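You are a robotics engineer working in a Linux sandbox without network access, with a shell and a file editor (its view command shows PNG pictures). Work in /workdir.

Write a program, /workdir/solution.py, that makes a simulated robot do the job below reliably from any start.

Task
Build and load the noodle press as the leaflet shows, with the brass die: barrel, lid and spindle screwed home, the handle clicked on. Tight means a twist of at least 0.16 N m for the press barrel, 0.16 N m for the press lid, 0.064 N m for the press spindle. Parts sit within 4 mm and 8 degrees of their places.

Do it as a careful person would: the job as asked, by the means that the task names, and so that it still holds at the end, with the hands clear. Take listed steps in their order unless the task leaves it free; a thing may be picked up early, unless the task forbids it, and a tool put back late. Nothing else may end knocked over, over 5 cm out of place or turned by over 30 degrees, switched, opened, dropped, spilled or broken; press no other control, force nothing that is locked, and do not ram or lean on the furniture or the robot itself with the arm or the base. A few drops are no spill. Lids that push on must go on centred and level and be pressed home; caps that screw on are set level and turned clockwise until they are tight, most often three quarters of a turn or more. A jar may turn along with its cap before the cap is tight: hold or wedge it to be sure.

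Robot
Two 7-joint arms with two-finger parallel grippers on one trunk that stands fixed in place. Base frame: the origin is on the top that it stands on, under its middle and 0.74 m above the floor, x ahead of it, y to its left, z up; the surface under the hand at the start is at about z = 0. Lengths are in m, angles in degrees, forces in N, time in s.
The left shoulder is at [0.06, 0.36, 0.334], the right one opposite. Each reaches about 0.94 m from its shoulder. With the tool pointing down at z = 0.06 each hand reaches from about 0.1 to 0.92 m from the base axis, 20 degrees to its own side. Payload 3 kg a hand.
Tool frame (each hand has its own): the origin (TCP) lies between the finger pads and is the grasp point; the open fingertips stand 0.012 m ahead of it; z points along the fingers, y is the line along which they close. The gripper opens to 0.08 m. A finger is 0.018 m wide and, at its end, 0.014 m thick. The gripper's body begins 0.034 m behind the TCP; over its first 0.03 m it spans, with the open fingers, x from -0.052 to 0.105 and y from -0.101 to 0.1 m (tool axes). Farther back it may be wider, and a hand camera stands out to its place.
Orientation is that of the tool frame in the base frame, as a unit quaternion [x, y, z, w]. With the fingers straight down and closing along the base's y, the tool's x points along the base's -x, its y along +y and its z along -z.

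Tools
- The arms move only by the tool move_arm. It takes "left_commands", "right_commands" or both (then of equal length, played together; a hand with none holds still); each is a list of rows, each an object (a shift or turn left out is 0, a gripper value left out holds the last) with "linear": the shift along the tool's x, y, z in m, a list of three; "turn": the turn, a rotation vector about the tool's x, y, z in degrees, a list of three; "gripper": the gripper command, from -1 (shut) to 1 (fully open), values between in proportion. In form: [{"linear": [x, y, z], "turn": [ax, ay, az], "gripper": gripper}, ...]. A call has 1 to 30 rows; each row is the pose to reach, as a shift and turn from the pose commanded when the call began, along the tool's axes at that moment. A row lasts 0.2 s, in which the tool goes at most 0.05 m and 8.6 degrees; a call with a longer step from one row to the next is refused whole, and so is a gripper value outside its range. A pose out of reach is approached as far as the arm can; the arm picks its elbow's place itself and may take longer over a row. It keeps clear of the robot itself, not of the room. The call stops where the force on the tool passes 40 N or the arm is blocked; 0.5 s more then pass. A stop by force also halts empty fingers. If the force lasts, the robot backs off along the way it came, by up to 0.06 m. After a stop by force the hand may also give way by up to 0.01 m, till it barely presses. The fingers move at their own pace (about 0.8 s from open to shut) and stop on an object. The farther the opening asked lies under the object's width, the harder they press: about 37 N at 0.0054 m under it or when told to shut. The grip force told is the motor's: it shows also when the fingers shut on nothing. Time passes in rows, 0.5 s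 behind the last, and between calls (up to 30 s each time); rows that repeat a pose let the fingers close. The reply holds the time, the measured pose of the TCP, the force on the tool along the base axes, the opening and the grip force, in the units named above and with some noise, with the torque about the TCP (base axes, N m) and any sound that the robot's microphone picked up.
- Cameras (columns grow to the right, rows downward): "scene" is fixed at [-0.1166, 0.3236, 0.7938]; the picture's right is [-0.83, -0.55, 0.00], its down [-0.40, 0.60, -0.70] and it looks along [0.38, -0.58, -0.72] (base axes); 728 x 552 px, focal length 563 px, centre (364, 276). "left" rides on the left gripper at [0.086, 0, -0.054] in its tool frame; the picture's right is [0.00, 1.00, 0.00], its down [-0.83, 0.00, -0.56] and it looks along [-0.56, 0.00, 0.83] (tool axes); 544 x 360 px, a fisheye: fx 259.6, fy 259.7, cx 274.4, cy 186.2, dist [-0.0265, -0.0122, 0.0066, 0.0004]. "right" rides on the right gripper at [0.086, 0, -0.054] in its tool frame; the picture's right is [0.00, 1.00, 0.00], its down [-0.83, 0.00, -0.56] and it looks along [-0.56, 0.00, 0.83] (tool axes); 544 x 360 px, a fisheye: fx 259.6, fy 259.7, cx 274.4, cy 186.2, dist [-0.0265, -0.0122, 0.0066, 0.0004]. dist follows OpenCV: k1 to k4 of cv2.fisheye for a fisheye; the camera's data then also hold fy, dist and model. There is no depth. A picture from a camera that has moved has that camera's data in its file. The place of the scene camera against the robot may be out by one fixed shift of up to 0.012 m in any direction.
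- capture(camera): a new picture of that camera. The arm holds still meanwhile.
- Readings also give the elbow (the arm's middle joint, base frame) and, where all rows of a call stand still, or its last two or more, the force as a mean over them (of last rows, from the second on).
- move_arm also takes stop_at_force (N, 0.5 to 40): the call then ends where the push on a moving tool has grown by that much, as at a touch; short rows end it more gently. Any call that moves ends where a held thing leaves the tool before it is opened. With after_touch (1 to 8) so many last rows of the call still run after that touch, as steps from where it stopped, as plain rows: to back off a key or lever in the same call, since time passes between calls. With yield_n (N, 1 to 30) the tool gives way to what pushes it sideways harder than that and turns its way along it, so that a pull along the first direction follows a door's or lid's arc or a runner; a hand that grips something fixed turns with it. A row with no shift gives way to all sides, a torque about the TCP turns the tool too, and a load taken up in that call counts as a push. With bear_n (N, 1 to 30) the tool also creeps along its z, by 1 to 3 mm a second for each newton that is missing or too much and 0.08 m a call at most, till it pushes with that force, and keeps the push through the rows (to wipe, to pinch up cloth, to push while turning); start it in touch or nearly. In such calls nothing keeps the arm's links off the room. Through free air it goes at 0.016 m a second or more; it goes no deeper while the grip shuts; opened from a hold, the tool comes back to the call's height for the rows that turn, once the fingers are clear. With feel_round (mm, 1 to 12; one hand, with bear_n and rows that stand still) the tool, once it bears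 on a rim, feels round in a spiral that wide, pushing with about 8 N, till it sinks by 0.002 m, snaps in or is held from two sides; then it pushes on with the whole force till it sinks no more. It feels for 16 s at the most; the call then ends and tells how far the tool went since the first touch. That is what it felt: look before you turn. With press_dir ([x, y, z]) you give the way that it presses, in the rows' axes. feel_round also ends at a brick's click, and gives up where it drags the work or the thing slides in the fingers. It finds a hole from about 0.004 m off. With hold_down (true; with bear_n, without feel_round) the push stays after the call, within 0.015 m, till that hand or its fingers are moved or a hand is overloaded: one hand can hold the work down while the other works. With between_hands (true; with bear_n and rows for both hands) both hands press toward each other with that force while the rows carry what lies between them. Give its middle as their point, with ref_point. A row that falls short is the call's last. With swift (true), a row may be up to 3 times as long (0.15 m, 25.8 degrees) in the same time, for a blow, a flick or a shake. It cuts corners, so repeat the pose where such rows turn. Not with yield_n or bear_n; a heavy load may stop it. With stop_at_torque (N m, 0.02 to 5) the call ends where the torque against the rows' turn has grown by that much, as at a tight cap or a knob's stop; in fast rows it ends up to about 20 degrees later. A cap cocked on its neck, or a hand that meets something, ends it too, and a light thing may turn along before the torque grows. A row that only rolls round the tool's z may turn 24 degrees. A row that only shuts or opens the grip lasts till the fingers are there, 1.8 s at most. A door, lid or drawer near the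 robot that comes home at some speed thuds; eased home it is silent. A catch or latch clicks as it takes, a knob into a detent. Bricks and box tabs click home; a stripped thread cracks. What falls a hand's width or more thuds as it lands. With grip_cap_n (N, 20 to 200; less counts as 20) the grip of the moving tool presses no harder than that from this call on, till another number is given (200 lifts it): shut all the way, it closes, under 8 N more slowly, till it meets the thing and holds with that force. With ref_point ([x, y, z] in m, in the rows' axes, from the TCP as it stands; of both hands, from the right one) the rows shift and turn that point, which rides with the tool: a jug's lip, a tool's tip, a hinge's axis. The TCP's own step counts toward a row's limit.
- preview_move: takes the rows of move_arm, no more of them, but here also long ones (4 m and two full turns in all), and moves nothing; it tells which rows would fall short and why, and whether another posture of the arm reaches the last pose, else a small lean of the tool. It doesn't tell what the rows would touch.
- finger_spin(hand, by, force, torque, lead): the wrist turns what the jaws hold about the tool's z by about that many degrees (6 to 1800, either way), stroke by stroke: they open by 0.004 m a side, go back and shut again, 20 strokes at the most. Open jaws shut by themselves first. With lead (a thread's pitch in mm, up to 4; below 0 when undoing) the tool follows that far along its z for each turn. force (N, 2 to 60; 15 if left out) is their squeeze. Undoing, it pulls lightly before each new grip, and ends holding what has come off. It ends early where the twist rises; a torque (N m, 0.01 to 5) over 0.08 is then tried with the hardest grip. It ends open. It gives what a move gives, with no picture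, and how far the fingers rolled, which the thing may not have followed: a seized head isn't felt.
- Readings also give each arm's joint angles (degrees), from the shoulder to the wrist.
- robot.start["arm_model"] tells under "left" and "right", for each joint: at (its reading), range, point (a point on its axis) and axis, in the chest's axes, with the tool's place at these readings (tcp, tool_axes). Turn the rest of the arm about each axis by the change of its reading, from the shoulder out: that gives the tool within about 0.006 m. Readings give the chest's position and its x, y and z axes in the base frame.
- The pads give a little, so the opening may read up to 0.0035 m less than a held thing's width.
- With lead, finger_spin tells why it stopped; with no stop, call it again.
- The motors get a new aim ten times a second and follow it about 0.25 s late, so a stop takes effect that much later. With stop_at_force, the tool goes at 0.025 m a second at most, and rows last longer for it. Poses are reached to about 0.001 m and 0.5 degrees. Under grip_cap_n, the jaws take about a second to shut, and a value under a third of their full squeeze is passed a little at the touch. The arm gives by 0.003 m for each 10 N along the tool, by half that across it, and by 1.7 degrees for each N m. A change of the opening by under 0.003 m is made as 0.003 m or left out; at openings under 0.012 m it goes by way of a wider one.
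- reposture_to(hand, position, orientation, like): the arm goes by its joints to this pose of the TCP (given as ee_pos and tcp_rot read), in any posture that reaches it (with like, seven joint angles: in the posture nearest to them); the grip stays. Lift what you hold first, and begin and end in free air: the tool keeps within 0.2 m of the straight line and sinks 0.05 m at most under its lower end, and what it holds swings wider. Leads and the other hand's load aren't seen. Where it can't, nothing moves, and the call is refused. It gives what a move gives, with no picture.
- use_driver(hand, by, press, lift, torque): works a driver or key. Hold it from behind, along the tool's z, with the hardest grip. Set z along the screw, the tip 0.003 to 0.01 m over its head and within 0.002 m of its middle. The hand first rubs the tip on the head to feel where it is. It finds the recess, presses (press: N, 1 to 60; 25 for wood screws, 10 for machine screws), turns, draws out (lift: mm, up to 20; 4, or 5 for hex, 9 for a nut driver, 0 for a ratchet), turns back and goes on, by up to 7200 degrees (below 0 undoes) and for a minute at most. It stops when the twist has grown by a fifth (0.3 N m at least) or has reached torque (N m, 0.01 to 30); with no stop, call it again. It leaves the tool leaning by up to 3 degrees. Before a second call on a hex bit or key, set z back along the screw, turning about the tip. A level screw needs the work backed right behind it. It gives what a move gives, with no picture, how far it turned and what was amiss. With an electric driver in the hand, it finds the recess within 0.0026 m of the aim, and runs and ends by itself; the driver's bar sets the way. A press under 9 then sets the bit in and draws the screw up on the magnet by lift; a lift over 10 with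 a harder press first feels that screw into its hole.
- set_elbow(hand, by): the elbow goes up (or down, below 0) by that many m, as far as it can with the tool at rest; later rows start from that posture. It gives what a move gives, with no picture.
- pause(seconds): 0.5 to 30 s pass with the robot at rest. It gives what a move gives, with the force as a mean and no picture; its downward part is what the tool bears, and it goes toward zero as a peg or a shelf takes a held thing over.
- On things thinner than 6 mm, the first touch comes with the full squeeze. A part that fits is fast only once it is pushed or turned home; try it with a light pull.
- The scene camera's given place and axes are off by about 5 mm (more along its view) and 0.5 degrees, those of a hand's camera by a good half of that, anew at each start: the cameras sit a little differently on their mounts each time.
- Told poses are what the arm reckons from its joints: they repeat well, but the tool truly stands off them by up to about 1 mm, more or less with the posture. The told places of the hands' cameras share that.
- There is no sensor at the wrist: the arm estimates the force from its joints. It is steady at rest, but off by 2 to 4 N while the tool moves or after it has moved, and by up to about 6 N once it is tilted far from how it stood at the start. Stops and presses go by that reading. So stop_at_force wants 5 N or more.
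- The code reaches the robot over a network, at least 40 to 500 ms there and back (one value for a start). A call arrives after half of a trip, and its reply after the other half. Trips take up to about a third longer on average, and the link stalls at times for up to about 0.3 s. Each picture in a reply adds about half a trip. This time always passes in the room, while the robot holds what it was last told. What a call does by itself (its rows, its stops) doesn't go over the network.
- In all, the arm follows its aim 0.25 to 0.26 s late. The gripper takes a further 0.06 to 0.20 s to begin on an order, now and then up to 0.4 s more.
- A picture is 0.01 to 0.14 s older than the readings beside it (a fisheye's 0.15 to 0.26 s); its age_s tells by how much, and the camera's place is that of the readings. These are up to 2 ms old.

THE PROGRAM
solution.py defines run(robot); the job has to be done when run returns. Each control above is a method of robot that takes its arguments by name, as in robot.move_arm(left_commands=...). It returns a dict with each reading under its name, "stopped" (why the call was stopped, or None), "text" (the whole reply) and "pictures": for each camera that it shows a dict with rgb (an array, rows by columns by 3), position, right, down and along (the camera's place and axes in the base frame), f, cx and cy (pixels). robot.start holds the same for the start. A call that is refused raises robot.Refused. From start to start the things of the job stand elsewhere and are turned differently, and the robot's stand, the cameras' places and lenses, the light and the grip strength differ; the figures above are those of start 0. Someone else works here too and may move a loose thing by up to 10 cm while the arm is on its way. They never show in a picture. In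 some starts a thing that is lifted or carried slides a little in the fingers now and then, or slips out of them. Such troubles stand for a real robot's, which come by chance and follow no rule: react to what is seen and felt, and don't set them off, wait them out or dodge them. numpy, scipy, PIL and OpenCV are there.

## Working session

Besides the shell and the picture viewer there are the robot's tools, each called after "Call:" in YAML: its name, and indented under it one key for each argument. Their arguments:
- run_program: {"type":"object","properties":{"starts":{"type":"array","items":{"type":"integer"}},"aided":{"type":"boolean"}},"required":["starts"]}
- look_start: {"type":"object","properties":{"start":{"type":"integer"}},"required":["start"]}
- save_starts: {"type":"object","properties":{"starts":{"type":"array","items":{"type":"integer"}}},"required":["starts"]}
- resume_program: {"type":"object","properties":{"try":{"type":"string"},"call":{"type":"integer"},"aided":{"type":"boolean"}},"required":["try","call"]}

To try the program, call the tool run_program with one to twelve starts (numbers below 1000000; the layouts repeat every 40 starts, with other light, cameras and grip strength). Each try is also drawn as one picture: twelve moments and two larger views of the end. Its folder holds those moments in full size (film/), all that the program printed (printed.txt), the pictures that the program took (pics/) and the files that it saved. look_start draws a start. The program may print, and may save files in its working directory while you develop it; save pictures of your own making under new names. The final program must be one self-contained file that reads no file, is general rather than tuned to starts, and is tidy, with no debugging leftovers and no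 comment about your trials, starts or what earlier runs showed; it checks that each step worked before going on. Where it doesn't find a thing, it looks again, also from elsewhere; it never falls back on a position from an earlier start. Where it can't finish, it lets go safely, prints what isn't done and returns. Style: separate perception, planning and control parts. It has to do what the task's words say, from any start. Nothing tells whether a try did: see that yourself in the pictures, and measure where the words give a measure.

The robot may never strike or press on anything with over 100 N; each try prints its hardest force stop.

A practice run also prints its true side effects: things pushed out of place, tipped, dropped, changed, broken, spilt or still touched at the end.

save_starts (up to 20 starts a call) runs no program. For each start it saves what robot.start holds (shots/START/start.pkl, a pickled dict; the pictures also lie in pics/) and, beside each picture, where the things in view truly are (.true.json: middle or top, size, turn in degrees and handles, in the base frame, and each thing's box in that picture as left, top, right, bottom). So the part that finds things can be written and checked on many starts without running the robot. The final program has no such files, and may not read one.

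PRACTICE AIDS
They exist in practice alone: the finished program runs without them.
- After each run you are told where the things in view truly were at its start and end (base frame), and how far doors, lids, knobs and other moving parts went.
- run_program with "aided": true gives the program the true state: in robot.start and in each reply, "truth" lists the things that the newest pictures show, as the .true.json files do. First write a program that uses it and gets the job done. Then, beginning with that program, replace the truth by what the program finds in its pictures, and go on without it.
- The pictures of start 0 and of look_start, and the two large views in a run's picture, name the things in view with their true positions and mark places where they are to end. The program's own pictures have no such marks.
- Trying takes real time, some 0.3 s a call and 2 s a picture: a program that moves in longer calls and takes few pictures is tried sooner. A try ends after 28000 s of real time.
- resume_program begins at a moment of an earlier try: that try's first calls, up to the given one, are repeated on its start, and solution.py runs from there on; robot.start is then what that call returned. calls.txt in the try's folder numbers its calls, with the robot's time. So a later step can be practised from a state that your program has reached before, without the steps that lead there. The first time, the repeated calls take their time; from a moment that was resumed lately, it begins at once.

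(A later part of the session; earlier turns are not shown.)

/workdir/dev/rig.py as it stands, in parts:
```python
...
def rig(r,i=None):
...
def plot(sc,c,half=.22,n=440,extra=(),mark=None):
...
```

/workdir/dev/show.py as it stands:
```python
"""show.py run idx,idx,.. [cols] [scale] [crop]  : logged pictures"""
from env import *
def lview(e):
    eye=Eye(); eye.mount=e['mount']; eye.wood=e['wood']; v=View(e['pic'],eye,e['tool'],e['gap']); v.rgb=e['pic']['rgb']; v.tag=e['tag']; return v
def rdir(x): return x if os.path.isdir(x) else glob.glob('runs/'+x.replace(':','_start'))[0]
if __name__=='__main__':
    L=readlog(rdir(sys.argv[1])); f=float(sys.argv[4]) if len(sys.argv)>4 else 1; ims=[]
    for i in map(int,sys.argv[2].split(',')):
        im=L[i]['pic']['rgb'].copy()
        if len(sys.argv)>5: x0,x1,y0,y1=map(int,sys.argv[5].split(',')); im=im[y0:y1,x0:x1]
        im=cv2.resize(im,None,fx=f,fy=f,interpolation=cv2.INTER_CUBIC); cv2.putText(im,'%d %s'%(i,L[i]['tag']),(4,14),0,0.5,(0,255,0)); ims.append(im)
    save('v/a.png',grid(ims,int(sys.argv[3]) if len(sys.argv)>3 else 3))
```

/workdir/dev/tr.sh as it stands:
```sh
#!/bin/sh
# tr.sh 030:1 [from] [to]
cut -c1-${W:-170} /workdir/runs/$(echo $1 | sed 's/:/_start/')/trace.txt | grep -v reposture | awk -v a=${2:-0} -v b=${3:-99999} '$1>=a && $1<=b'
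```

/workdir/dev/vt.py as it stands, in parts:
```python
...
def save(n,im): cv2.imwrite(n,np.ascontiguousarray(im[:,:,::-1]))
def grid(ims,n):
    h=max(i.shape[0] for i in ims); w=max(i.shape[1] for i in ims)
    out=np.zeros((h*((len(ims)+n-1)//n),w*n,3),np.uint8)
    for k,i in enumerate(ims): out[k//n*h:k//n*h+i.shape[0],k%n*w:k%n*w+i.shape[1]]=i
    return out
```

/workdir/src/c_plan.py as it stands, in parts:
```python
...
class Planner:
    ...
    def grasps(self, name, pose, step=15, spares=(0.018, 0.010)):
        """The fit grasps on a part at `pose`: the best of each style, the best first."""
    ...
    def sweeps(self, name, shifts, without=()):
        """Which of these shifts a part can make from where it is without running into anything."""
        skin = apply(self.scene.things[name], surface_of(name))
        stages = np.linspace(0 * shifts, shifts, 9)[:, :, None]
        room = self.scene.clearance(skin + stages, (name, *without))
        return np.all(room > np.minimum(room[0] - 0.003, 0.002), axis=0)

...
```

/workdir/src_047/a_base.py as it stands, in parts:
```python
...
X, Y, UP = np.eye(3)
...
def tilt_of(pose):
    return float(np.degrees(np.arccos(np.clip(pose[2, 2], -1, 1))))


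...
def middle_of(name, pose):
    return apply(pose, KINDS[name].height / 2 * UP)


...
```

Call:
run_program:
  starts: [53,43,57,0,2,4]
  aided: true

```text
start 53: the program ran to its end; ended at 471 s after 269 calls; force stops 0; side effects: none; picture: runs/048_start53/film.png
truly, at the start (base frame, m): brass vermicelli die middle [0.286, 0.091, 0.007], turned 99.0 degrees; rice dough roll middle [0.394, 0.238, 0.034], turned 93.0 degrees; press piston middle [0.442, 0.075, 0.012], turned 166.0 degrees; press barrel middle [0.411, -0.113, 0.027], turned 33.0 degrees; press lid middle [0.224, -0.275, 0.019], turned -35.0 degrees; press spindle middle [0.442, -0.246, 0.056], turned -66.0 degrees; press handle middle [0.249, -0.407, 0.012], turned 57.0 degrees; leaflet middle [0.656, -0.12, 0.133], turned -95.0 degrees; spindle block middle [0.442, -0.246, 0.015], turned 114.0 degrees; dough saucer middle [0.394, 0.238, 0.007], turned 93.0 degrees; steel ribbon die middle [0.26, 0.18, 0.007], turned -90.0 degrees
truly, at the end (base frame, m): brass vermicelli die middle [0.31, -0.06, 0.074], turned 27.0 degrees; rice dough roll middle [0.394, 0.238, 0.034], turned 93.0 degrees; press piston middle [0.442, 0.075, 0.012], turned 166.0 degrees; press barrel middle [0.304, -0.058, 0.116], turned -150.0 degrees; press lid middle [0.224, -0.275, 0.019], turned -35.0 degrees; press spindle middle [0.442, -0.246, 0.056], turned -66.0 degrees; press handle middle [0.249, -0.407, 0.012], turned 57.0 degrees
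Trying again, as the fingers did not get hold of the die.
Trying again, as the left hand met something on its way down.
Trying again, as the left hand met something on its way down.
Trying again, as the left hand met something on its way down.
Trying again, as the left hand met something on its way down.
Trying again, as the left hand met something on its way down.
Trying again, as the left hand met something on its way down.
Trying again, as the left hand met something on its way down.
Trying again, as the left hand met something on its way down.
Trying again, as the left hand met something on its way down.
Stopped, as the barrel could not be fitted.
Not fitted: barrel, dough, piston, lid, spindle, handle.

start 43: the program ran to its end; ended at 838 s after 342 calls; force stops 0; side effects: none; picture: runs/048_start43/film.png
truly, at the start (base frame, m): brass vermicelli die middle [0.555, 0.203, 0.007], turned 120.0 degrees; rice dough roll middle [0.354, 0.221, 0.034], turned 100.0 degrees; press piston middle [0.391, -0.322, 0.012], turned 59.0 degrees; press barrel middle [0.196, -0.201, 0.027], turned 166.0 degrees; press lid middle [0.344, 0.032, 0.019], turned -91.0 degrees; press spindle middle [0.357, -0.193, 0.056], turned -87.0 degrees; press handle middle [0.228, -0.313, 0.012], turned -16.0 degrees; leaflet middle [0.593, -0.128, 0.133], turned -86.0 degrees; spindle block middle [0.357, -0.193, 0.015], turned 93.0 degrees; dough saucer middle [0.354, 0.221, 0.007], turned 100.0 degrees
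truly, at the end (base frame, m): press barrel middle [0.31, -0.06, 0.108], turned 60.0 degrees; press lid middle [0.31, -0.06, 0.162], turned -76.0 degrees; press spindle middle [0.31, -0.06, 0.217], turned 15.0 degrees; press handle middle [0.31, -0.06, 0.264], turned 90.0 degrees
The press is built and loaded.

start 57: the program ran to its end; ended at 859 s after 334 calls; force stops 0; side effects: none; picture: runs/048_start57/film.png
truly, at the start (base frame, m): brass vermicelli die middle [0.362, 0.011, 0.007], turned -87.0 degrees; rice dough roll middle [0.378, 0.182, 0.034], turned 67.0 degrees; press piston middle [0.387, -0.266, 0.012], turned 35.0 degrees; press barrel middle [0.158, 0.129, 0.027], turned -39.0 degrees; press lid middle [0.385, -0.131, 0.019], turned 134.0 degrees; press spindle middle [0.245, -0.214, 0.056], turned -112.0 degrees; press handle middle [0.281, -0.372, 0.012], turned -63.0 degrees; leaflet middle [0.665, 0.028, 0.133], turned -89.0 degrees; dough saucer middle [0.378, 0.182, 0.007], turned 67.0 degrees
truly, at the end (base frame, m): press lid middle [0.31, -0.06, 0.162], turned -106.0 degrees; press spindle middle [0.31, -0.06, 0.217], turned 14.0 degrees; press handle middle [0.31, -0.06, 0.264], turned -90.0 degrees
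The press is built and loaded.

start 0: the program ran to its end; ended at 962 s after 379 calls; force stops 0; side effects: none; picture: runs/048_start0/film.png
truly, at the start (base frame, m): brass vermicelli die middle [0.134, 0.054, 0.007], turned -128.0 degrees; rice dough roll middle [0.38, 0.066, 0.034], turned 111.0 degrees; press piston middle [0.14, -0.108, 0.012], turned 167.0 degrees; press barrel middle [0.367, -0.062, 0.027], turned 86.0 degrees; press lid middle [0.225, -0.331, 0.019], turned 156.0 degrees; press spindle middle [0.353, -0.299, 0.056], turned -58.0 degrees; press handle middle [0.439, -0.402, 0.012], turned 172.0 degrees; leaflet middle [0.583, -0.124, 0.133], turned -91.0 degrees; dough saucer middle [0.38, 0.066, 0.007], turned 111.0 degrees; spindle block middle [0.353, -0.299, 0.015], turned 122.0 degrees
truly, at the end (base frame, m): press barrel middle [0.31, -0.16, 0.108], turned 30.0 degrees; press lid middle [0.31, -0.16, 0.162], turned -97.0 degrees; press spindle middle [0.31, -0.16, 0.217], turned -60.0 degrees; press handle middle [0.31, -0.16, 0.264], turned -90.0 degrees
Trying again, as the piston slipped out of the fingers.
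Trying again, as the piston slipped out of the fingers.
The press is built and loaded.

start 2: the program ran to its end; ended at 818 s after 334 calls; force stops 1, the hardest at 40 N; side effects: none; picture: runs/048_start2/film.png
truly, at the start (base frame, m): brass vermicelli die middle [0.143, 0.004, 0.007], turned 14.0 degrees; rice dough roll middle [0.385, 0.087, 0.034], turned 114.0 degrees; press piston middle [0.414, -0.145, 0.012], turned 98.0 degrees; press barrel middle [0.406, -0.041, 0.027], turned -6.0 degrees; press lid middle [0.229, -0.487, 0.019], turned -57.0 degrees; press spindle middle [0.273, -0.292, 0.056], turned -99.0 degrees; press handle middle [0.43, -0.586, 0.012], turned 145.0 degrees; leaflet middle [0.593, -0.138, 0.133], turned -96.0 degrees; dough saucer middle [0.385, 0.087, 0.007], turned 114.0 degrees; spindle block middle [0.273, -0.292, 0.015], turned 81.0 degrees
truly, at the end (base frame, m): press barrel middle [0.26, -0.16, 0.108], turned 30.0 degrees; press lid middle [0.26, -0.16, 0.162], turned 38.0 degrees; press spindle middle [0.26, -0.16, 0.217], turned -135.0 degrees; press handle middle [0.26, -0.16, 0.264], turned -90.0 degrees
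The press is built and loaded.

start 4: the program ran to its end; ended at 1172 s after 498 calls; force stops 1, the hardest at 40 N; side effects: none; picture: runs/048_start4/film.png
truly, at the start (base frame, m): brass vermicelli die middle [0.483, 0.097, 0.007], turned 103.0 degrees; rice dough roll middle [0.374, 0.306, 0.034], turned 68.0 degrees; press piston middle [0.301, -0.27, 0.012], turned -105.0 degrees; press barrel middle [0.432, -0.093, 0.027], turned 10.0 degrees; press lid middle [0.186, -0.018, 0.019], turned 55.0 degrees; press spindle middle [0.282, -0.142, 0.056], turned -105.0 degrees; press handle middle [0.385, -0.406, 0.012], turned -62.0 degrees; leaflet middle [0.646, -0.098, 0.133], turned -92.0 degrees; dough saucer middle [0.374, 0.306, 0.007], turned 68.0 degrees; spindle block middle [0.282, -0.142, 0.015], turned 75.0 degrees; steel ribbon die middle [0.26, 0.23, 0.007], turned -90.0 degrees
truly, at the end (base frame, m): brass vermicelli die middle [0.31, -0.01, 0.074], turned 44.0 degrees; rice dough roll middle [0.374, 0.306, 0.034], turned 68.0 degrees; press piston middle [0.301, -0.27, 0.012], turned -105.0 degrees; press barrel middle [0.217, -0.203, 0.027], turned -81.0 degrees; press lid middle [0.186, -0.018, 0.019], turned 55.0 degrees; press spindle middle [0.151, -0.221, 0.056], turned -166.0 degrees; press handle middle [0.385, -0.406, 0.012], turned -62.0 degrees
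Trying again, as the barrel keeps turning up elsewhere.
Trying again, as the barrel keeps turning up elsewhere.
Trying again, as the right arm did not get through: stopped in row 4 (right hand): the force on the tool passed its limit at 40 N (the readings are from after the stop); the commanded pose is now the measured one.
Trying again, as the barrel slipped out of the fingers.
Trying again, as the left hand met something on its way down.
Trying again, as the left hand met something on its way down.
Trying again, as the left hand met something on its way down.
Trying again, as the left hand met something on its way down.
Trying again, as the left hand met something on its way down.
Stopped, as the barrel could not be fitted.
Not fitted: barrel, dough, piston, lid, spindle, handle.
```

```bash
cd /workdir && W=210 dev/tr.sh 048:53 0 380 | head -60; echo; W=210 dev/tr.sh 048:2 | grep -B6 -A6 "passed its limit"
```

```text
 131.7  press [309.7, -58.5, 0.0] [3.8, 2.9, -2.0] [0.9, 1.6, 0.2]
 131.7 FIT die
 131.7  plan die right press lean 0->0 open 0.062 cost 1.5 cpu 0.3
 150.6  see 18 die 0.75 True err [-0.6, 1.5, 0.0] tilt 0/0
 163.8   grip False 0.0 26.7 [285.4, 92.6, 17.8] [1.6, -0.8, 0.3]
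 163.8 TROUBLE the fingers did not get hold of the die
 163.8 RECOVER die [0.285, 0.093, 0.018]
 178.1  see 20 die 0.79 True err [1.1, 1.2, 0.0] tilt 0/0
 178.1  plan die right press lean 0->0 open 0.062 cost 1.6 cpu 0.4
 183.5  see 21 die 0.81 True err [-0.8, 0.6, 0.0] tilt 0/0
 192.7  gripped 22 0.51/1.00 moved [-0.7, 0.0, 0.0] 0.0 deg err [-1.5, 0.9, 0.0] tilt 0/0 gap 0.0429 
 199.2  slide 23 0.52 [-0.7, 0.0, 0.6] 0.0 deg err [0.2, 2.6, -0.3] tilt 0/0 (before err [0.2, 1.8, 0.3] tilt 0/0)
 204.0   feel True to 0.0797 at [310.0, -58.5, 85.1] part z 0.0670 [0.0, -0.4, 2.8]
 220.0   feel True to 0.0900 at [309.3, -58.3, 93.4]  [-0.9, 0.1, 2.6]
 222.8  on_press 24 0.80/0.94 moved [-0.0, -0.0, -0.4] 0.0 deg err [-0.3, 1.5, 0.4] tilt 0/0 gap 0.0559 
 222.8 FIT barrel
 222.8  plan barrel left press lean 30->63 open 0.069 cost 3.5 cpu 0.7
 243.1  see 25 barrel 0.46 True err [-1.1, 0.5, 0.7] tilt 93/93
 254.8  gripped 26 0.42/1.00 moved [-0.1, 0.0, 0.1] 0.0 deg err [-0.8, -0.0, 0.7] tilt 93/93 gap 0.0502 
 263.6  slide 27 0.74 [1.5, 0.0, 4.7] 3.2 deg err [2.3, 0.7, -1.8] tilt 3/1 (before err [0.1, 0.1, -0.9] tilt 1/1)
 272.1   feel True to 0.1372 at [309.0, -58.6, 147.2] part z 0.0731 [2.5, -1.1, 3.7]
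 284.4   feel True to 0.1430 at [310.0, -58.4, 171.2]  [0.2, 0.5, 2.3]
 284.4 TROUBLE the left hand met something on its way down
 284.4 RECOVER barrel [0.31, -0.058, 0.171]
 295.3  on_press 29 0.58/0.67 moved [1.6, -3.5, -7.5] 5.0 deg err [-0.0, 2.5, -0.6] tilt 5/5 gap 0.0790 
 295.3  on_press 29 0.58/0.67 moved [1.8, -3.0, 11.4] 5.5 deg err [0.1, 2.5, -0.6] tilt 5/5 gap 0.0790 
 306.5   feel True to 0.1445 at [310.4, -59.4, 171.4]  [-1.4, -0.3, 2.0]
 306.5 TROUBLE the left hand met something on its way down
 306.5 RECOVER barrel [0.31, -0.059, 0.171]
 317.6  on_press 31 0.58/0.66 moved [0.5, -3.5, -6.3] 4.3 deg err [0.2, 2.0, -1.8] tilt 4/5 gap 0.0790 
 317.6  on_press 31 0.59/0.67 moved [1.1, -3.4, 11.7] 4.9 deg err [0.0, 2.2, -0.9] tilt 5/5 gap 0.0790 
 328.6   feel True to 0.1443 at [309.8, -58.7, 171.5]  [0.2, -1.1, 1.1]
 328.6 TROUBLE the left hand met something on its way down
 328.6 RECOVER barrel [0.31, -0.059, 0.172]
 339.5  on_press 33 0.57/0.66 moved [1.1, -3.5, -7.4] 4.9 deg err [-0.0, 2.3, -0.8] tilt 5/5 gap 0.0790 
 339.5  on_press 33 0.57/0.66 moved [1.3, -3.5, 11.9] 4.7 deg err [0.1, 2.4, -1.1] tilt 5/5 gap 0.0790 
 352.0   feel True to 0.1444 at [309.2, -58.1, 171.4]  [-0.5, 0.2, 0.4]
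 352.0 TROUBLE the left hand met something on its way down
 352.0 RECOVER barrel [0.309, -0.058, 0.171]
 362.8  on_press 35 0.56/0.66 moved [0.9, -3.7, -6.4] 4.4 deg err [-0.9, 2.3, -1.7] tilt 4/5 gap 0.0790 
 362.8  on_press 35 0.56/0.67 moved [1.5, -3.3, 11.6] 5.1 deg err [-0.9, 2.5, -0.8] tilt 5/5 gap 0.0790 
 375.3   feel True to 0.1444 at [309.5, -59.3, 171.2]  [-0.9, -0.6, 2.1]
 375.3 TROUBLE the left hand met something on its way down
 375.3 RECOVER barrel [0.31, -0.059, 0.171]

 149.3  gripped 19 0.69/1.00 moved [-0.7, -0.0, 0.0] 0.0 deg err [1.1, 0.2, 0.0] tilt 0/0 gap 0.0429 
 155.4  slide 20 0.50 [0.2, 0.0, -0.1] 0.3 deg err [1.5, 2.2, 0.5] tilt 1/0 (before err [1.4, 2.0, 0.4] tilt 0/0)
 160.7   feel True to 0.0795 at [261.9, -160.8, 90.4] part z 0.0719 [-2.2, 0.5, 0.7]
 170.1    move_arm stopped in row 1 (left hand): it sank and bears again, or is held from two sides; the commanded pose is now the measured one  
 170.1   round [-1.5, 1.6, -2.7] [260.4, -159.2, 87.7] part z 0.0692 [-1.4, 0.8, 1.8]
 185.8   feel True to 0.0900 at [261.7, -160.3, 96.5]  [-1.7, -0.1, 1.1]
 201.4    move_arm stopped in row 1 (left hand): the force on the tool passed its limit at 40 N (the readings are from after the stop); the commanded pose is now the measured one  
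 201.4   round [-0.9, 7.8, -3.4] [260.8, -152.5, 93.1]  [-0.7, 0.3, 1.8]
 204.2  on_press 21 0.66/0.94 moved [0.0, -0.0, -0.1] 0.0 deg err [1.6, -0.2, 0.1] tilt 0/0 gap 0.0562 
 204.2 FIT barrel
 204.2  plan barrel left press lean 30->63 open 0.069 cost 2.6 cpu 0.7
 211.1  see 22 barrel 0.44 True err [2.9, 0.2, 0.7] tilt 93/93
 219.6  gripped 23 0.52/1.00 moved [0.2, -0.0, 0.1] 0.0 deg err [2.6, -0.1, 0.7] tilt 93/93 gap 0.0499 
```

```bash
cd /workdir && W=190 dev/tr.sh 048:4 180 1100 | head -110
```

```text
 190.9   feel True to 0.0900 at [310.6, -10.8, 93.3]  [-1.7, 0.0, 2.1]
 193.9  on_press 21 0.67/0.97 moved [0.0, 0.0, -1.0] 0.0 deg err [0.4, -0.7, 1.0] tilt 0/0 gap 0.0563 
 193.9 FIT barrel
 193.9  plan barrel right press lean 30->63 open 0.069 cost 2.4 cpu 0.8
 213.1  see 22 barrel 0.39 True err [-2.1, 1.0, -0.3] tilt 93/93
 213.1  plan barrel NONE
 213.1  shove barrel left push [389.8, -142.3, 35.5] [-32.5, 13.0, 0.0] lean 0 swing -270 cpu 4.7
 262.1  see 24 barrel 0.30 True err [0.4, -1.4, 0.7] tilt 93/93
 262.1  plan barrel NONE
 262.1  shove barrel left top [307.4, -109.4, 70.8] [49.4, 42.3, 0.0] lean 0 swing -180 cpu 5.6
 283.4   feel True to 0.0588 at [307.7, -109.5, 64.0]  [-2.3, 1.0, 2.3]
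 288.5   wipe [356.8, -67.2, 59.1] [-1.7, -0.5, 0.0]
 300.5  see 26 barrel 0.23 True err [8.3, -9.1, 0.7] tilt 93/93
 300.5  plan barrel NONE
 300.5  shove barrel left top [320.3, -112.1, 70.8] [48.2, 43.6, 0.0] lean 0 swing -180 cpu 4.8
 320.9   feel True to 0.0588 at [320.6, -111.9, 64.9]  [-0.2, -1.4, 1.6]
 326.0   wipe [368.1, -68.4, 61.0] [-1.5, -0.3, 0.3]
 337.9  see 28 barrel 0.11 True err [3.4, 20.7, 19.0] tilt 180/93
 337.9  plan barrel left table [0.552, 0.284, 0.039] tilt 99 lean 15->66 open 0.069 cost 2.0 cpu 5.2
 349.2  see 29 barrel 0.32 True err [0.5, -0.6, 0.7] tilt 93/93
 349.2  plan barrel NONE
 349.2  shove barrel left push [375.8, -121.9, 35.5] [-32.9, 12.0, 0.0] lean 0 swing -180 cpu 4.0
 382.8  see 31 barrel 0.28 True err [0.4, -1.8, 0.7] tilt 93/93
 382.8 TROUBLE the barrel keeps turning up elsewhere
 382.8 RECOVER barrel [0.262, -0.085, 0.26]
 398.6  see 33 barrel 0.31 True err [0.9, -1.6, 0.7] tilt 93/93
 398.6  plan barrel NONE
 398.6  shove barrel left top [307.9, -95.6, 70.8] [81.4, -58.0, 0.0] lean 0 swing 0 cpu 10.8
 422.4   feel True to 0.0588 at [308.3, -96.1, 66.0]  [-0.9, 0.7, 1.1]
 427.5   wipe [389.9, -154.3, 48.7] [-1.6, 1.6, -0.1]
 440.5  see 35 barrel 0.27 True err [7.3, -4.7, -0.3] tilt 93/93
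 440.5  plan barrel NONE
 440.5  shove barrel right push [380.5, -145.4, 35.5] [-53.2, 37.3, 0.0] lean 0 swing -90 cpu 5.4
 491.6  see 37 barrel 0.44 True err [0.1, -1.0, 0.7] tilt 93/93
 491.6  plan barrel NONE
 491.6  shove barrel left push [386.0, -49.6, 35.5] [-31.5, -15.3, 0.0] lean 0 swing 90 cpu 5.6
 545.3  see 39 barrel 0.23 True err [0.7, -2.0, 0.7] tilt 93/93
 545.3  plan barrel NONE
 545.3  shove barrel right push [380.7, -103.0, 35.5] [-35.0, 0.0, 0.0] lean 0 swing -90 cpu 4.7
 595.4  see 41 barrel 0.45 True err [0.4, -1.1, 0.7] tilt 93/93
 595.4  plan barrel NONE
 595.4  shove barrel left top [293.4, -102.1, 70.8] [86.6, -50.0, 0.0] lean 0 swing -90 cpu 12.4
 636.9   feel True to 0.0588 at [290.0, -102.3, 64.3]  [-0.5, 0.2, 1.2]
 642.0   wipe [375.7, -151.8, 58.1] [-1.4, -0.1, 0.7]
 653.6  see 43 barrel 0.05 False err [230.9, 123.8, 18.0] tilt 180/93
 666.7  on_press 45 0.13/0.53 moved [-4.3, 3.4, 2.3] 9.2 deg err [-12.4, 110.4, 77.0] tilt 9/93 gap 0.0182 
 666.7  on_press 45 0.13/0.59 moved [0.7, 0.3, -8.8] 10.4 deg err [-5.3, 112.0, 107.1] tilt 10/93 gap 0.0182 
 716.3  see 53 barrel 0.15 True err [-70.9, 343.4, 18.0] tilt 0/93
 716.3  plan barrel right press lean 0->0 open 0.069 cost 1.5 cpu 0.5
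 727.5  see 54 barrel 0.08 True err [40.5, 380.4, 18.0] tilt 0/93
 727.5 TROUBLE the barrel keeps turning up elsewhere
 727.5 RECOVER barrel [0.252, 0.224, 0.134]
 745.4  see 56 barrel 0.19 True err [249.9, 189.9, -0.3] tilt 93/93
 745.4  plan barrel left press lean 60->33 open 0.069 cost 5.2 cpu 0.1
 768.0  see 57 barrel 0.09 True err [241.2, 187.7, -0.3] tilt 93/93
 768.0  plan barrel NONE
 768.0  shove barrel right top [565.2, 68.7, 70.8] [-7.6, 99.7, 0.0] lean 0 swing 0 cpu 5.5
 796.3    move_arm stopped in row 4 (right hand): the force on the tool passed its limit at 40  
 796.3 TROUBLE the right arm did not get through: stopped in row 4 (right hand): the force on the tool passed its limit at 40 N (the readings are from afte
 796.3 RECOVER barrel [0.567, 0.068, 0.112]
 811.0  see 59 barrel 0.09 True err [35.8, 42.0, 18.0] tilt 180/93
 811.0  plan barrel left table [0.48, 0.163, 0.033] tilt 95 lean 45->40 open 0.069 cost 3.1 cpu 6.0
 838.0  see 60 barrel 0.13 True err [6.0, -13.3, -0.3] tilt 93/93
 838.0  plan barrel NONE
 838.0  shove barrel left top [330.0, -132.3, 70.8] [98.0, 20.0, 0.0] lean 0 swing 0 cpu 7.6
 859.7   feel True to 0.0588 at [330.9, -133.1, 65.4]  [-1.3, -1.3, 2.0]
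 864.8   wipe [427.8, -113.0, 44.5] [-1.2, -0.1, 0.5]
 879.1  see 62 barrel 0.27 True err [5.2, -3.4, 0.7] tilt 93/93
 879.1  plan barrel NONE
 879.1  shove barrel left top [330.7, -122.4, 73.2] [-49.0, -87.2, 0.0] lean 20 swing 90 cpu 7.6
 900.6   feel True to 0.0612 at [332.1, -123.3, 64.4]  [-1.2, 1.0, 1.8]
 905.7   wipe [283.1, -211.1, 63.5] [1.2, 2.7, 3.9]
 918.9  see 64 barrel 0.25 True err [1.1, -0.9, 0.7] tilt 93/93
 918.9  plan barrel left table [0.459, 0.098, 0.03] tilt 93 lean 0->0 open 0.061 cost 4.0 cpu 0.8
 927.1  see 65 barrel 0.21 True err [1.1, -0.9, 0.7] tilt 93/93
 940.1  gripped 66 0.31/1.00 moved [-1.4, 0.0, 0.0] 0.0 deg err [-0.6, -1.2, -0.3] tilt 93/93 gap 0.0500 
 942.0    move_arm stopped in row 6 (left hand): the held thing left the tool; the commanded p  
 945.6 TROUBLE the barrel slipped out of the fingers
 945.6 RECOVER barrel [0.274, -0.211, 0.067]
 965.8  see 68 barrel 0.27 True err [0.9, -1.2, 0.7] tilt 93/93
 965.8  plan barrel NONE
 965.8  shove barrel left push [362.9, -223.6, 37.9] [-98.4, 17.6, 0.0] lean 20 swing -270 cpu 9.1
1013.2  see 70 barrel 0.31 True err [1.5, -1.6, 0.7] tilt 93/93
1013.2  plan barrel left press lean 15->78 open 0.069 cost 2.8 cpu 0.3
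1020.3  see 71 barrel 0.26 True err [1.5, -2.1, 0.7] tilt 93/93
1025.8   feel True to 0.0279 at [218.6, -210.7, 70.2]  [-0.1, -0.2, 1.4]
1025.8 TROUBLE the left hand met something on its way down
1025.8 RECOVER barrel [0.219, -0.211, 0.07]
1039.9  see 73 barrel 0.28 True err [1.4, -1.1, 0.7] tilt 93/93
1039.9  plan barrel left press lean 15->78 open 0.069 cost 3.6 cpu 0.3
1053.3  see 74 barrel 0.28 True err [1.6, 0.2, 0.7] tilt 93/93
1060.0   feel True to 0.0279 at [219.3, -208.0, 68.7]  [0.7, 0.5, 2.7]
1060.0 TROUBLE the left hand met something on its way down
1060.0 RECOVER barrel [0.219, -0.208, 0.069]
1078.6  see 76 barrel 0.25 True err [1.1, -0.9, 0.7] tilt 93/93
1078.6  plan barrel left press lean 15->78 open 0.069 cost 5.2 cpu 0.3
1085.7  see 77 barrel 0.29 True err [1.1, -2.3, 0.7] tilt 93/93
1090.8   feel True to 0.0279 at [219.1, -210.0, 70.8]  [-1.5, -0.3, 0.6]
1090.8 TROUBLE the left hand met something on its way down
1090.8 RECOVER barrel [0.219, -0.21, 0.071]
```

```bash
cd /workdir && python3 dev/show.py 048:4 22,23,25,27,34,42,43,64,69,71,72,73 4 0.8 && cp v/a.png v/b.png && python3 dev/show.py 048:53 26,27,28,29 4 0.8
```

```text
(no output)
```

View /workdir/v/b.png

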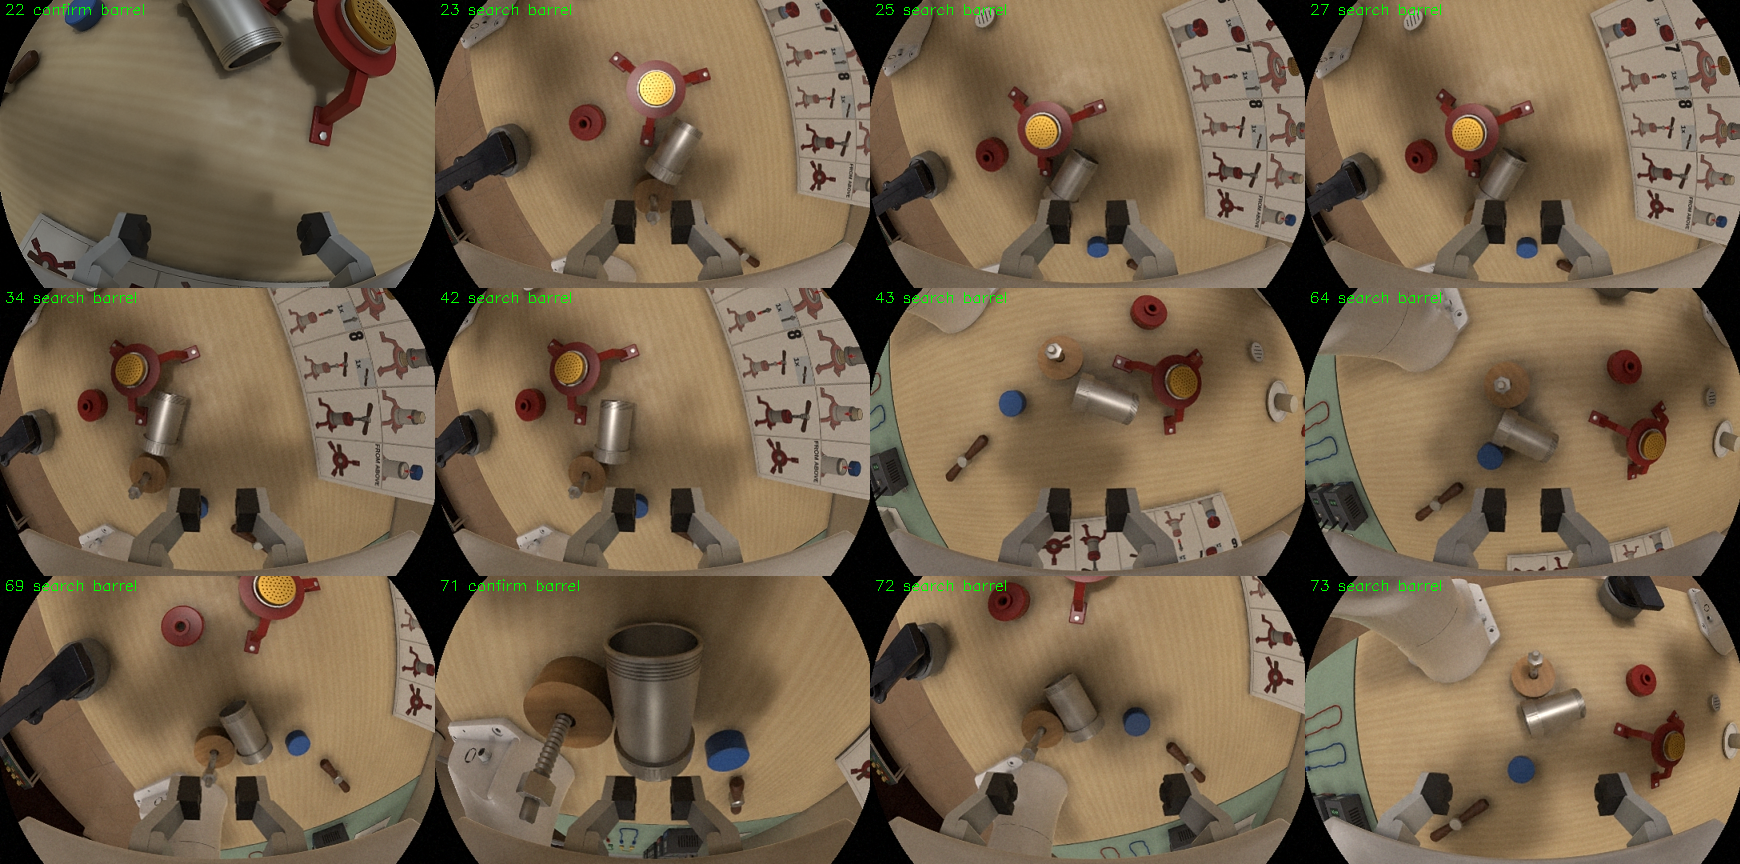

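View /workdir/v/a.png

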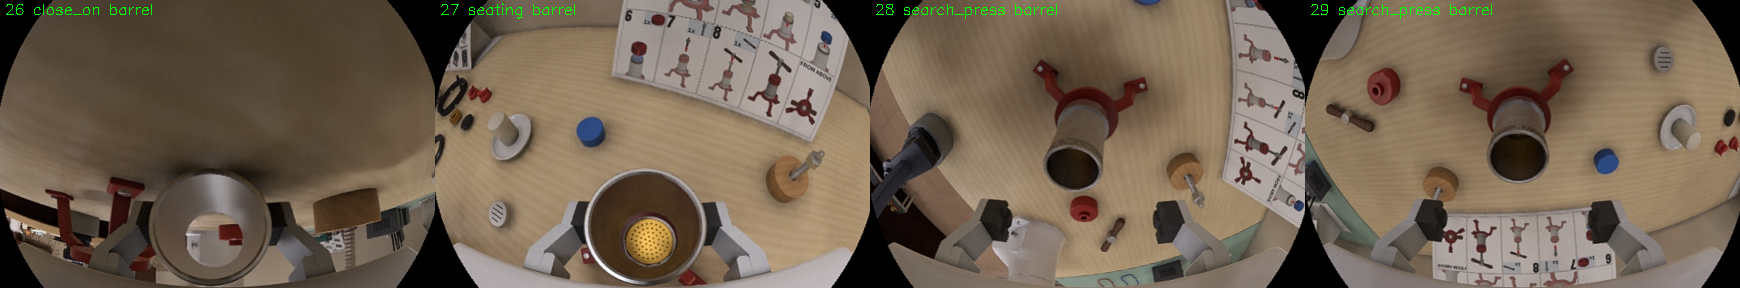

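```bash
cd /workdir && cat > /tmp/a.py <<'E'
import sys; sys.path.insert(0,'/workdir/dev')
from rig import *
ims=[]
for i in(23,25,27,34,36,38,40,42):
    sc,pl=rig('048:4',i); p=sc.things['barrel']
    g=pl.grasps('barrel',p); g2=pl.grasps('barrel',p,5,(0.007,))
    print(i,middle_of('barrel',p),'up',pl.sweeps('barrel',0.1*UP[None],('block','saucer')),len(g),len(g2),[(x.arm.name,round(x.cost,1),round(180-tilt_of(x.tool))) for x in (g+g2)[:3]])
    ims.append(plot(sc,(.33,-.08),.16,400,mark='barrel'))
save('v/a.png',grid(ims,4))
E
python3 /tmp/a.py; cat runs/04[1-8]*/trace.txt | awk '/FIT/{name=$3} /plan/{pl=$0} /slide/ && name=="barrel" {split(pl,a,"lean "); print substr(a[2],1,7), substr($0,14,125)}' | sort | cut -c1-150 | awk '{print}' | grep -v " 0.[0-9] deg" | head -40;  cat runs/04[1-8]*/trace.txt | awk '/FIT/{name=$3} / feel .*part z/ && name=="barrel" {printf "%s ",$(NF-3)}'
```

```text
23 [ 0.3089 -0.11    0.0277] up [False] 0 0 []
25 [ 0.3074 -0.1094  0.0277] up [False] 0 0 []
27 [ 0.3203 -0.1121  0.0277] up [False] 0 0 []
34 [ 0.3079 -0.0956  0.0277] up [False] 0 0 []
36 [ 0.3223 -0.1047  0.0277] up [False] 0 0 []
38 [ 0.3011 -0.091   0.0277] up [False] 0 0 []
40 [ 0.2937 -0.103   0.0277] up [False] 0 0 []
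42 [ 0.2934 -0.1021  0.0277] up [False] 0 0 []
0->0 op  33 0.54 [-0.4, 0.0, 2.7] 1.8 deg err [-0.9, 1.7, -0.7] tilt 91/91 (before err [-0.7, 1.4, 0.6] tilt 93/91)
30->63   24 0.24 [-0.5, 0.0, 0.4] 2.0 deg err [2.2, 0.9, 2.9] tilt 2/0 (before err [1.3, 0.4, 2.7] tilt 0/0)
30->63   24 0.70 [0.4, 0.0, 4.4] 2.5 deg err [1.4, 0.2, -2.4] tilt 3/0 (before err [-0.7, -0.3, -0.7] tilt 0/0)
30->63   24 0.70 [4.0, 0.0, 8.6] 6.4 deg err [3.7, -3.9, -1.9] tilt 6/1 (before err [0.6, -0.9, -1.1] tilt 0/1)
30->63   24 0.76 [0.2, 0.0, 3.1] 1.9 deg err [0.8, -1.1, -1.2] tilt 1/1 (before err [-0.2, -0.2, 0.1] tilt 1/1)
30->63   27 0.74 [1.5, 0.0, 4.7] 3.2 deg err [2.3, 0.7, -1.8] tilt 3/1 (before err [0.1, 0.1, -0.9] tilt 1/1)
30->63   40 0.58 [0.3, -0.0, 3.1] 1.9 deg err [-0.7, -1.1, -2.5] tilt 2/1 (before err [0.0, 0.0, -1.4] tilt 0/1)
0.0704 0.0702 0.0702 0.0719 0.0704 0.0734 0.0677 0.0667 0.0742 0.0302 0.0299 0.0722 0.0302 0.0707 0.0693 0.0709 0.0694 0.0727 0.0299 0.0328 0.0691 0.0692 0.0299 0.0297 0.0303 0.0301 0.0299 0.0300 0.0297 0.0297 0.0301 0.0670 0.0691 0.0649 0.0834 0.0682 0.0295 0.0678 0.0721 0.0719 0.0666 0.0680 0.0299 0.0700 0.0694 0.0750 0.0299 0.0744 0.0731 0.0680 
```

View /workdir/v/a.png

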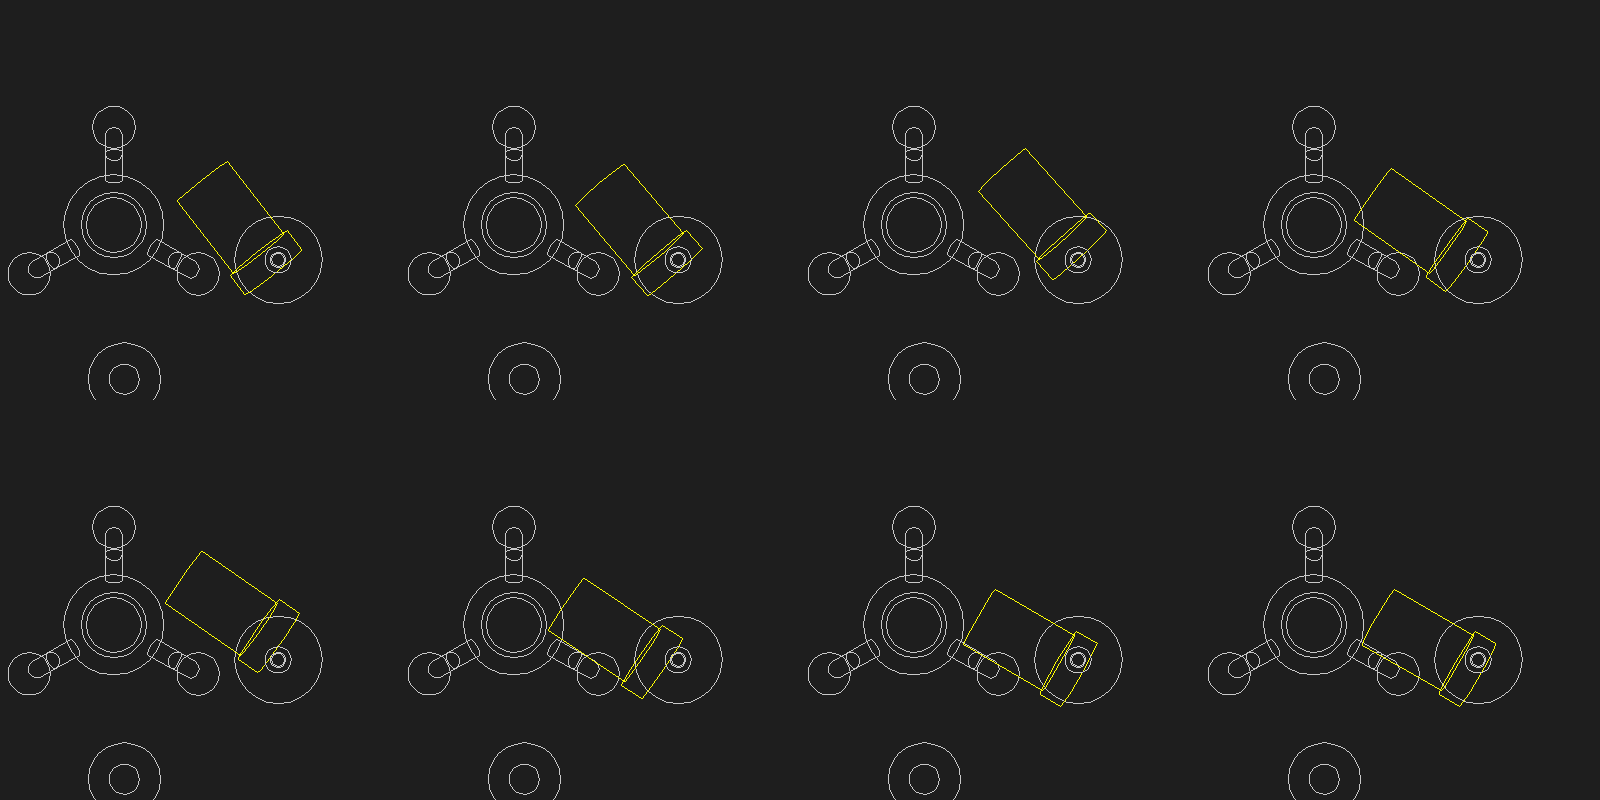

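```bash
cd /workdir && sed -n 196,260p src/b1_view.py; for d in runs/0[34]*_start*; do awk -v d=$(basename $d) '/FIT/{name=$3} /plan/{pl=$0} / slide /{split(pl,a,"lean "); gsub(/[\[\],]/,""); m=sqrt($5*$5+$7*$7); if(m>2.0 || $8>1.6) print d, name, substr(a[2],1,6), $3,$4,"|",$5,$7,$8"deg | after",$11,$12,$13,$15,"| before",substr($0,index($0,"(before")+11)}' $d/trace.txt 2>/dev/null; done | cut -c1-150 | tail -42
```

```text
        index = np.clip(np.rint(trials @ slopes.T * 2 / blur).astype(int) + 40, 0, 80)
        scores = pull[np.arange(len(pull)), index].mean(axis=1)
        values = trials[np.argmax(scores * (1 - reluctance * np.linalg.norm(trials, axis=1)))]
    rows = np.arange(len(offsets))
    for width in np.geomspace(blur, 0.8, 7):
        misses = offsets - shifts_at(values)[:, None]
        pulls = weights * np.exp(-0.5 * (misses / width) ** 2)
        best = np.argmax(pulls, axis=1)
        weighted = slopes.T * pulls[rows, best]
        values = values + np.linalg.solve(weighted @ slopes + 4 * np.eye(count),
                                          weighted @ misses[rows, best] - 4 * values)
    misses = offsets - shifts_at(values)[:, None]
    return values, float(np.max(weights * np.exp(-0.5 * (misses / 1.2) ** 2), axis=1).mean())


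def refine(name, pose, views, shifts, turns=(), pivot=None, others=()):
    """Fit a thing's outline to views.  Returns its pose and the share of the outline found.

    It may move by up to each of the vectors `shifts`, and turn about `pivot` by up to each of
    the rotation vectors `turns`.
    """
    shifts, turns = np.reshape(shifts, (-1, 3)), np.reshape(turns, (-1, 3))
    pivot = pose[:3, 3] if pivot is None else pivot
    sweep = np.linalg.norm(shifts) + 0.001 * np.linalg.norm(turns)
    support = 0.0
    for scale in (1.0, 0.3):
        def placed(values, start=pose):
            shift, rotation = np.split(scale * values, [len(shifts)])
            return frame(pivot + shift @ shifts, turn(rotation @ turns, 1)) @ frame(-pivot) @ start

        reaches = [scale * sweep * view.focal[0] / distance(view.camera, pose) for view in views]
        edges = [Edges(view, name, pose, 2 + min(reach, 30), others)
                 for view, reach in zip(views, reaches)]
        values, support = align(
            edges, lambda values: np.concatenate([each.shifts(placed(values)) for each in edges]),
            np.zeros(len(shifts) + len(turns)), reluctance=0.03)
        pose = placed(values)
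    return pose, support


def calibrate(stand, views):
    """Find the cameras' true mountings from their views of the stand.

    Returns the stand's pose, and the share of its outline that was found.
    """
    eyes = list(dict.fromkeys(view.eye for view in views))

    def unknowns(values):
        mounts = {eye: frame(0.004 * own[:3], turn(own[3:], 0.6))
                  for eye, own in zip(eyes, values[3:].reshape(-1, 6))}
        return mounts, shifted(stand, (*0.01 * values[:2], 0)) @ frame(axes=turn(UP, 2 * values[2]))

    def shifts_at(values):
        mounts, pose = unknowns(values)
        return np.concatenate([each.shifts(pose, mounts[each.view.eye]) for each in edges])

    poses = [refine("stand", stand, [view], 0.008 * view.camera[:3, :3].T)[0] for view in views]
    edges = [Edges(view, "stand", pose, 3) for view, pose in zip(views, poses)]
    values = least_squares(lambda values: np.append(shifts_at(values), 2 * values),
                           np.zeros(3 + 6 * len(eyes)), loss="soft_l1").x
    values, support = align(edges, shifts_at, values)
    mounts, pose = unknowns(values)
    for eye in eyes:
        eye.mount = mounts[eye]
    return pose, support
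030_start1 spindle 0->0 o 41 0.41 | 0.2 -0.3 2.2deg | after -3.6 -0.7 0.4 2/0 | before  -2.7 -0.5 0.0 tilt 0/0 yaw 75/-15.0)
032_start19 barrel 0->93  36 0.19 | -2.1 0.3 0.3deg | after -0.2 -0.0 3.0 0/0 | before  0.1 -0.2 0.9 tilt 0/0)
032_start19 barrel 0->93  37 0.16 | -10.6 1.1 4.8deg | after -1.5 0.5 11.7 5/0 | before  -0.1 -0.3 1.0 tilt 0/0)
032_start19 barrel 0->93  38 0.10 | -4.3 -0.1 4.1deg | after 0.4 -0.4 -1.0 1/0 | before  1.2 -0.9 -5.3 tilt 5/0)
032_start7 barrel 15->78 27 0.11 | 0.1 -0.5 8.9deg | after 1.7 1.4 1.2 9/12 | before  5.0 3.3 0.8 tilt 0/12)
032_start9 spindle 0->0 o 42 0.42 | -2.0 1.0 0.2deg | after -2.0 -0.9 -1.2 0/1 | before  -0.2 -0.4 -0.2 tilt 0/1 yaw 75/-14.0)
041_start2 handle 0->0 o 53 0.36 | 0.0 3.3 0.0deg | after 0.3 1.7 -0.2 0/0 | before  0.3 1.7 3.1 tilt 0/0 yaw -91/-90.0)
041_start2 handle 0->0 o 54 0.36 | -0.1 3.3 0.4deg | after -0.4 1.8 -0.1 1/1 | before  -0.4 1.7 3.2 tilt 0/1 yaw -90/-90.0)
041_start2 handle 0->0 o 55 0.36 | -0.1 3.3 0.3deg | after 0.2 1.9 -0.4 0/0 | before  0.2 1.8 2.9 tilt 1/0 yaw -90/-90.0)
041_start4 spindle 0->0 o 44 0.61 | -2.1 0.1 1.2deg | after 3.5 -0.3 -0.2 1/1 | before  2.5 -0.0 -0.1 tilt 1/1 yaw 45/-45.0)
041_start6 dough 0->0 o 28 0.22 | 1.9 3.6 2.3deg | after -0.1 1.1 -0.3 2/3 | before  -0.2 1.8 3.3 tilt 0/3)
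041_start6 spindle 0->0 o 45 0.49 | -0.7 2.8 0.9deg | after -0.7 0.6 0.8 1/1 | before  -0.6 0.6 3.6 tilt 0/1 yaw 90/0.0)
044_start12 barrel 30->63 40 0.58 | 0.3 3.1 1.9deg | after -0.7 -1.1 -2.5 2/1 | before  0.0 0.0 -1.4 tilt 0/1)
044_start14 dough 0->0 o 95 0.45 | -1.3 0.2 1.7deg | after -0.3 0.1 0.2 2/2 | before  -0.2 0.5 0.4 tilt 0/2)
045_start11 piston 0->0 o 32 0.73 | 0.9 2.6 2.8deg | after 0.6 1.3 0.4 3/3 | before  0.5 1.7 3.0 tilt 0/3)
045_start13 barrel 30->63 24 0.70 | 0.4 4.4 2.5deg | after 1.4 0.2 -2.4 3/0 | before  -0.7 -0.3 -0.7 tilt 0/0)
045_start14 barrel 0->0 o 33 0.54 | -0.4 2.7 1.8deg | after -0.9 1.7 -0.7 91/91 | before  -0.7 1.4 0.6 tilt 93/91)
045_start14 dough 0->0 o 42 0.47 | -1.7 0.3 2.3deg | after 0.2 0.2 0.9 2/3 | before  0.3 0.7 1.2 tilt 0/3)
045_start14 spindle 15->15 55 0.29 | -2.5 1.0 1.5deg | after 2.3 -1.7 -0.9 1/1 | before  1.0 -0.9 -0.6 tilt 0/1 yaw 30/-60.0)
046_start1 dough 15->15 28 0.30 | -4.9 0.6 2.9deg | after 0.5 0.3 -1.4 3/5 | before  -0.3 3.2 0.5 tilt 0/5)
046_start1 spindle 0->0 o 41 0.57 | -2.0 -0.2 1.5deg | after -0.3 -0.3 0.1 1/1 | before  0.4 -0.1 -0.1 tilt 0/1 yaw 75/-15.0)
046_start17 die 15->15 20 0.53 | -2.9 1.8 2.5deg | after 0.8 0.9 -2.3 2/0 | before  0.3 -1.0 0.2 tilt 0/0)
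046_start17 barrel 30->63 24 0.70 | 4.0 8.6 6.4deg | after 3.7 -3.9 -1.9 6/1 | before  0.6 -0.9 -1.1 tilt 0/1)
046_start18 die 0->0 o 20 0.48 | -0.5 5.6 0.8deg | after -0.2 1.1 -1.2 1/0 | before  -0.0 0.6 4.4 tilt 0/0)
046_start18 spindle 0->0 o 42 0.38 | -3.7 -0.5 2.5deg | after -2.1 -0.9 2.7 3/1 | before  -0.6 -0.5 2.3 tilt 0/1 yaw 75/45.0)
046_start5 barrel 30->63 24 0.24 | -0.5 0.4 2.0deg | after 2.2 0.9 2.9 2/0 | before  1.3 0.4 2.7 tilt 0/0)
047_start41 lid 45->41 65 0.62 | 0.2 -0.6 4.1deg | after 0.4 0.6 -0.9 98/94 | before  0.4 -0.1 0.0 tilt 94/94)
047_start45 die 0->0 o 20 0.51 | -1.9 1.2 3.0deg | after -1.4 -1.1 -0.8 3/3 | before  -0.3 -0.0 0.4 tilt 0/3)
047_start53 spindle 30->57 79 0.46 | -0.5 2.7 1.1deg | after 0.8 -1.0 -1.4 1/1 | before  -0.1 -0.5 0.5 tilt 0/1 yaw 60/-36.0)
047_start53 spindle 30->57 80 0.61 | 1.2 3.3 2.3deg | after 0.7 -0.1 0.4 3/4 | before  -0.5 0.6 1.3 tilt 5/4 yaw 60/-36.0)
047_start53 spindle 30->57 81 0.60 | 1.5 5.2 3.6deg | after 0.2 -0.1 0.0 2/3 | before  -1.5 0.8 1.9 tilt 6/3 yaw 60/-37.0)
047_start58 lid 45->41 81 0.71 | 0.0 -0.0 1.7deg | after -0.2 -0.3 2.1 96/94 | before  -0.3 -0.4 2.7 tilt 94/94)
047_start58 spindle 45->42 100 0.34 | -2.1 2.7 1.4deg | after 1.0 -0.4 0.7 1/1 | before  2.5 1.2 1.3 tilt 0/1 yaw -45/53.0)
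048_start0 piston 0->0 o 40 0.62 | -0.5 1.1 2.7deg | after 0.1 -1.9 -0.1 3/3 | before  0.1 -2.0 1.0 tilt 0/3)
048_start0 spindle 0->0 o 48 0.41 | -3.9 1.1 0.8deg | after 3.2 -1.6 -0.9 1/1 | before  0.4 0.0 0.2 tilt 0/1 yaw 30/-60.0)
048_start53 barrel 30->63 27 0.74 | 1.5 4.7 3.2deg | after 2.3 0.7 -1.8 3/1 | before  0.1 0.1 -0.9 tilt 1/1)
048_start57 barrel 30->63 24 0.76 | 0.2 3.1 1.9deg | after 0.8 -1.1 -1.2 1/1 | before  -0.2 -0.2 0.1 tilt 1/1)
048_start57 spindle 0->0 o 41 0.49 | -3.3 0.1 2.0deg | after 1.4 -0.2 -0.4 2/1 | before  -0.0 0.2 -0.3 tilt 0/1 yaw 105/15.0)
```

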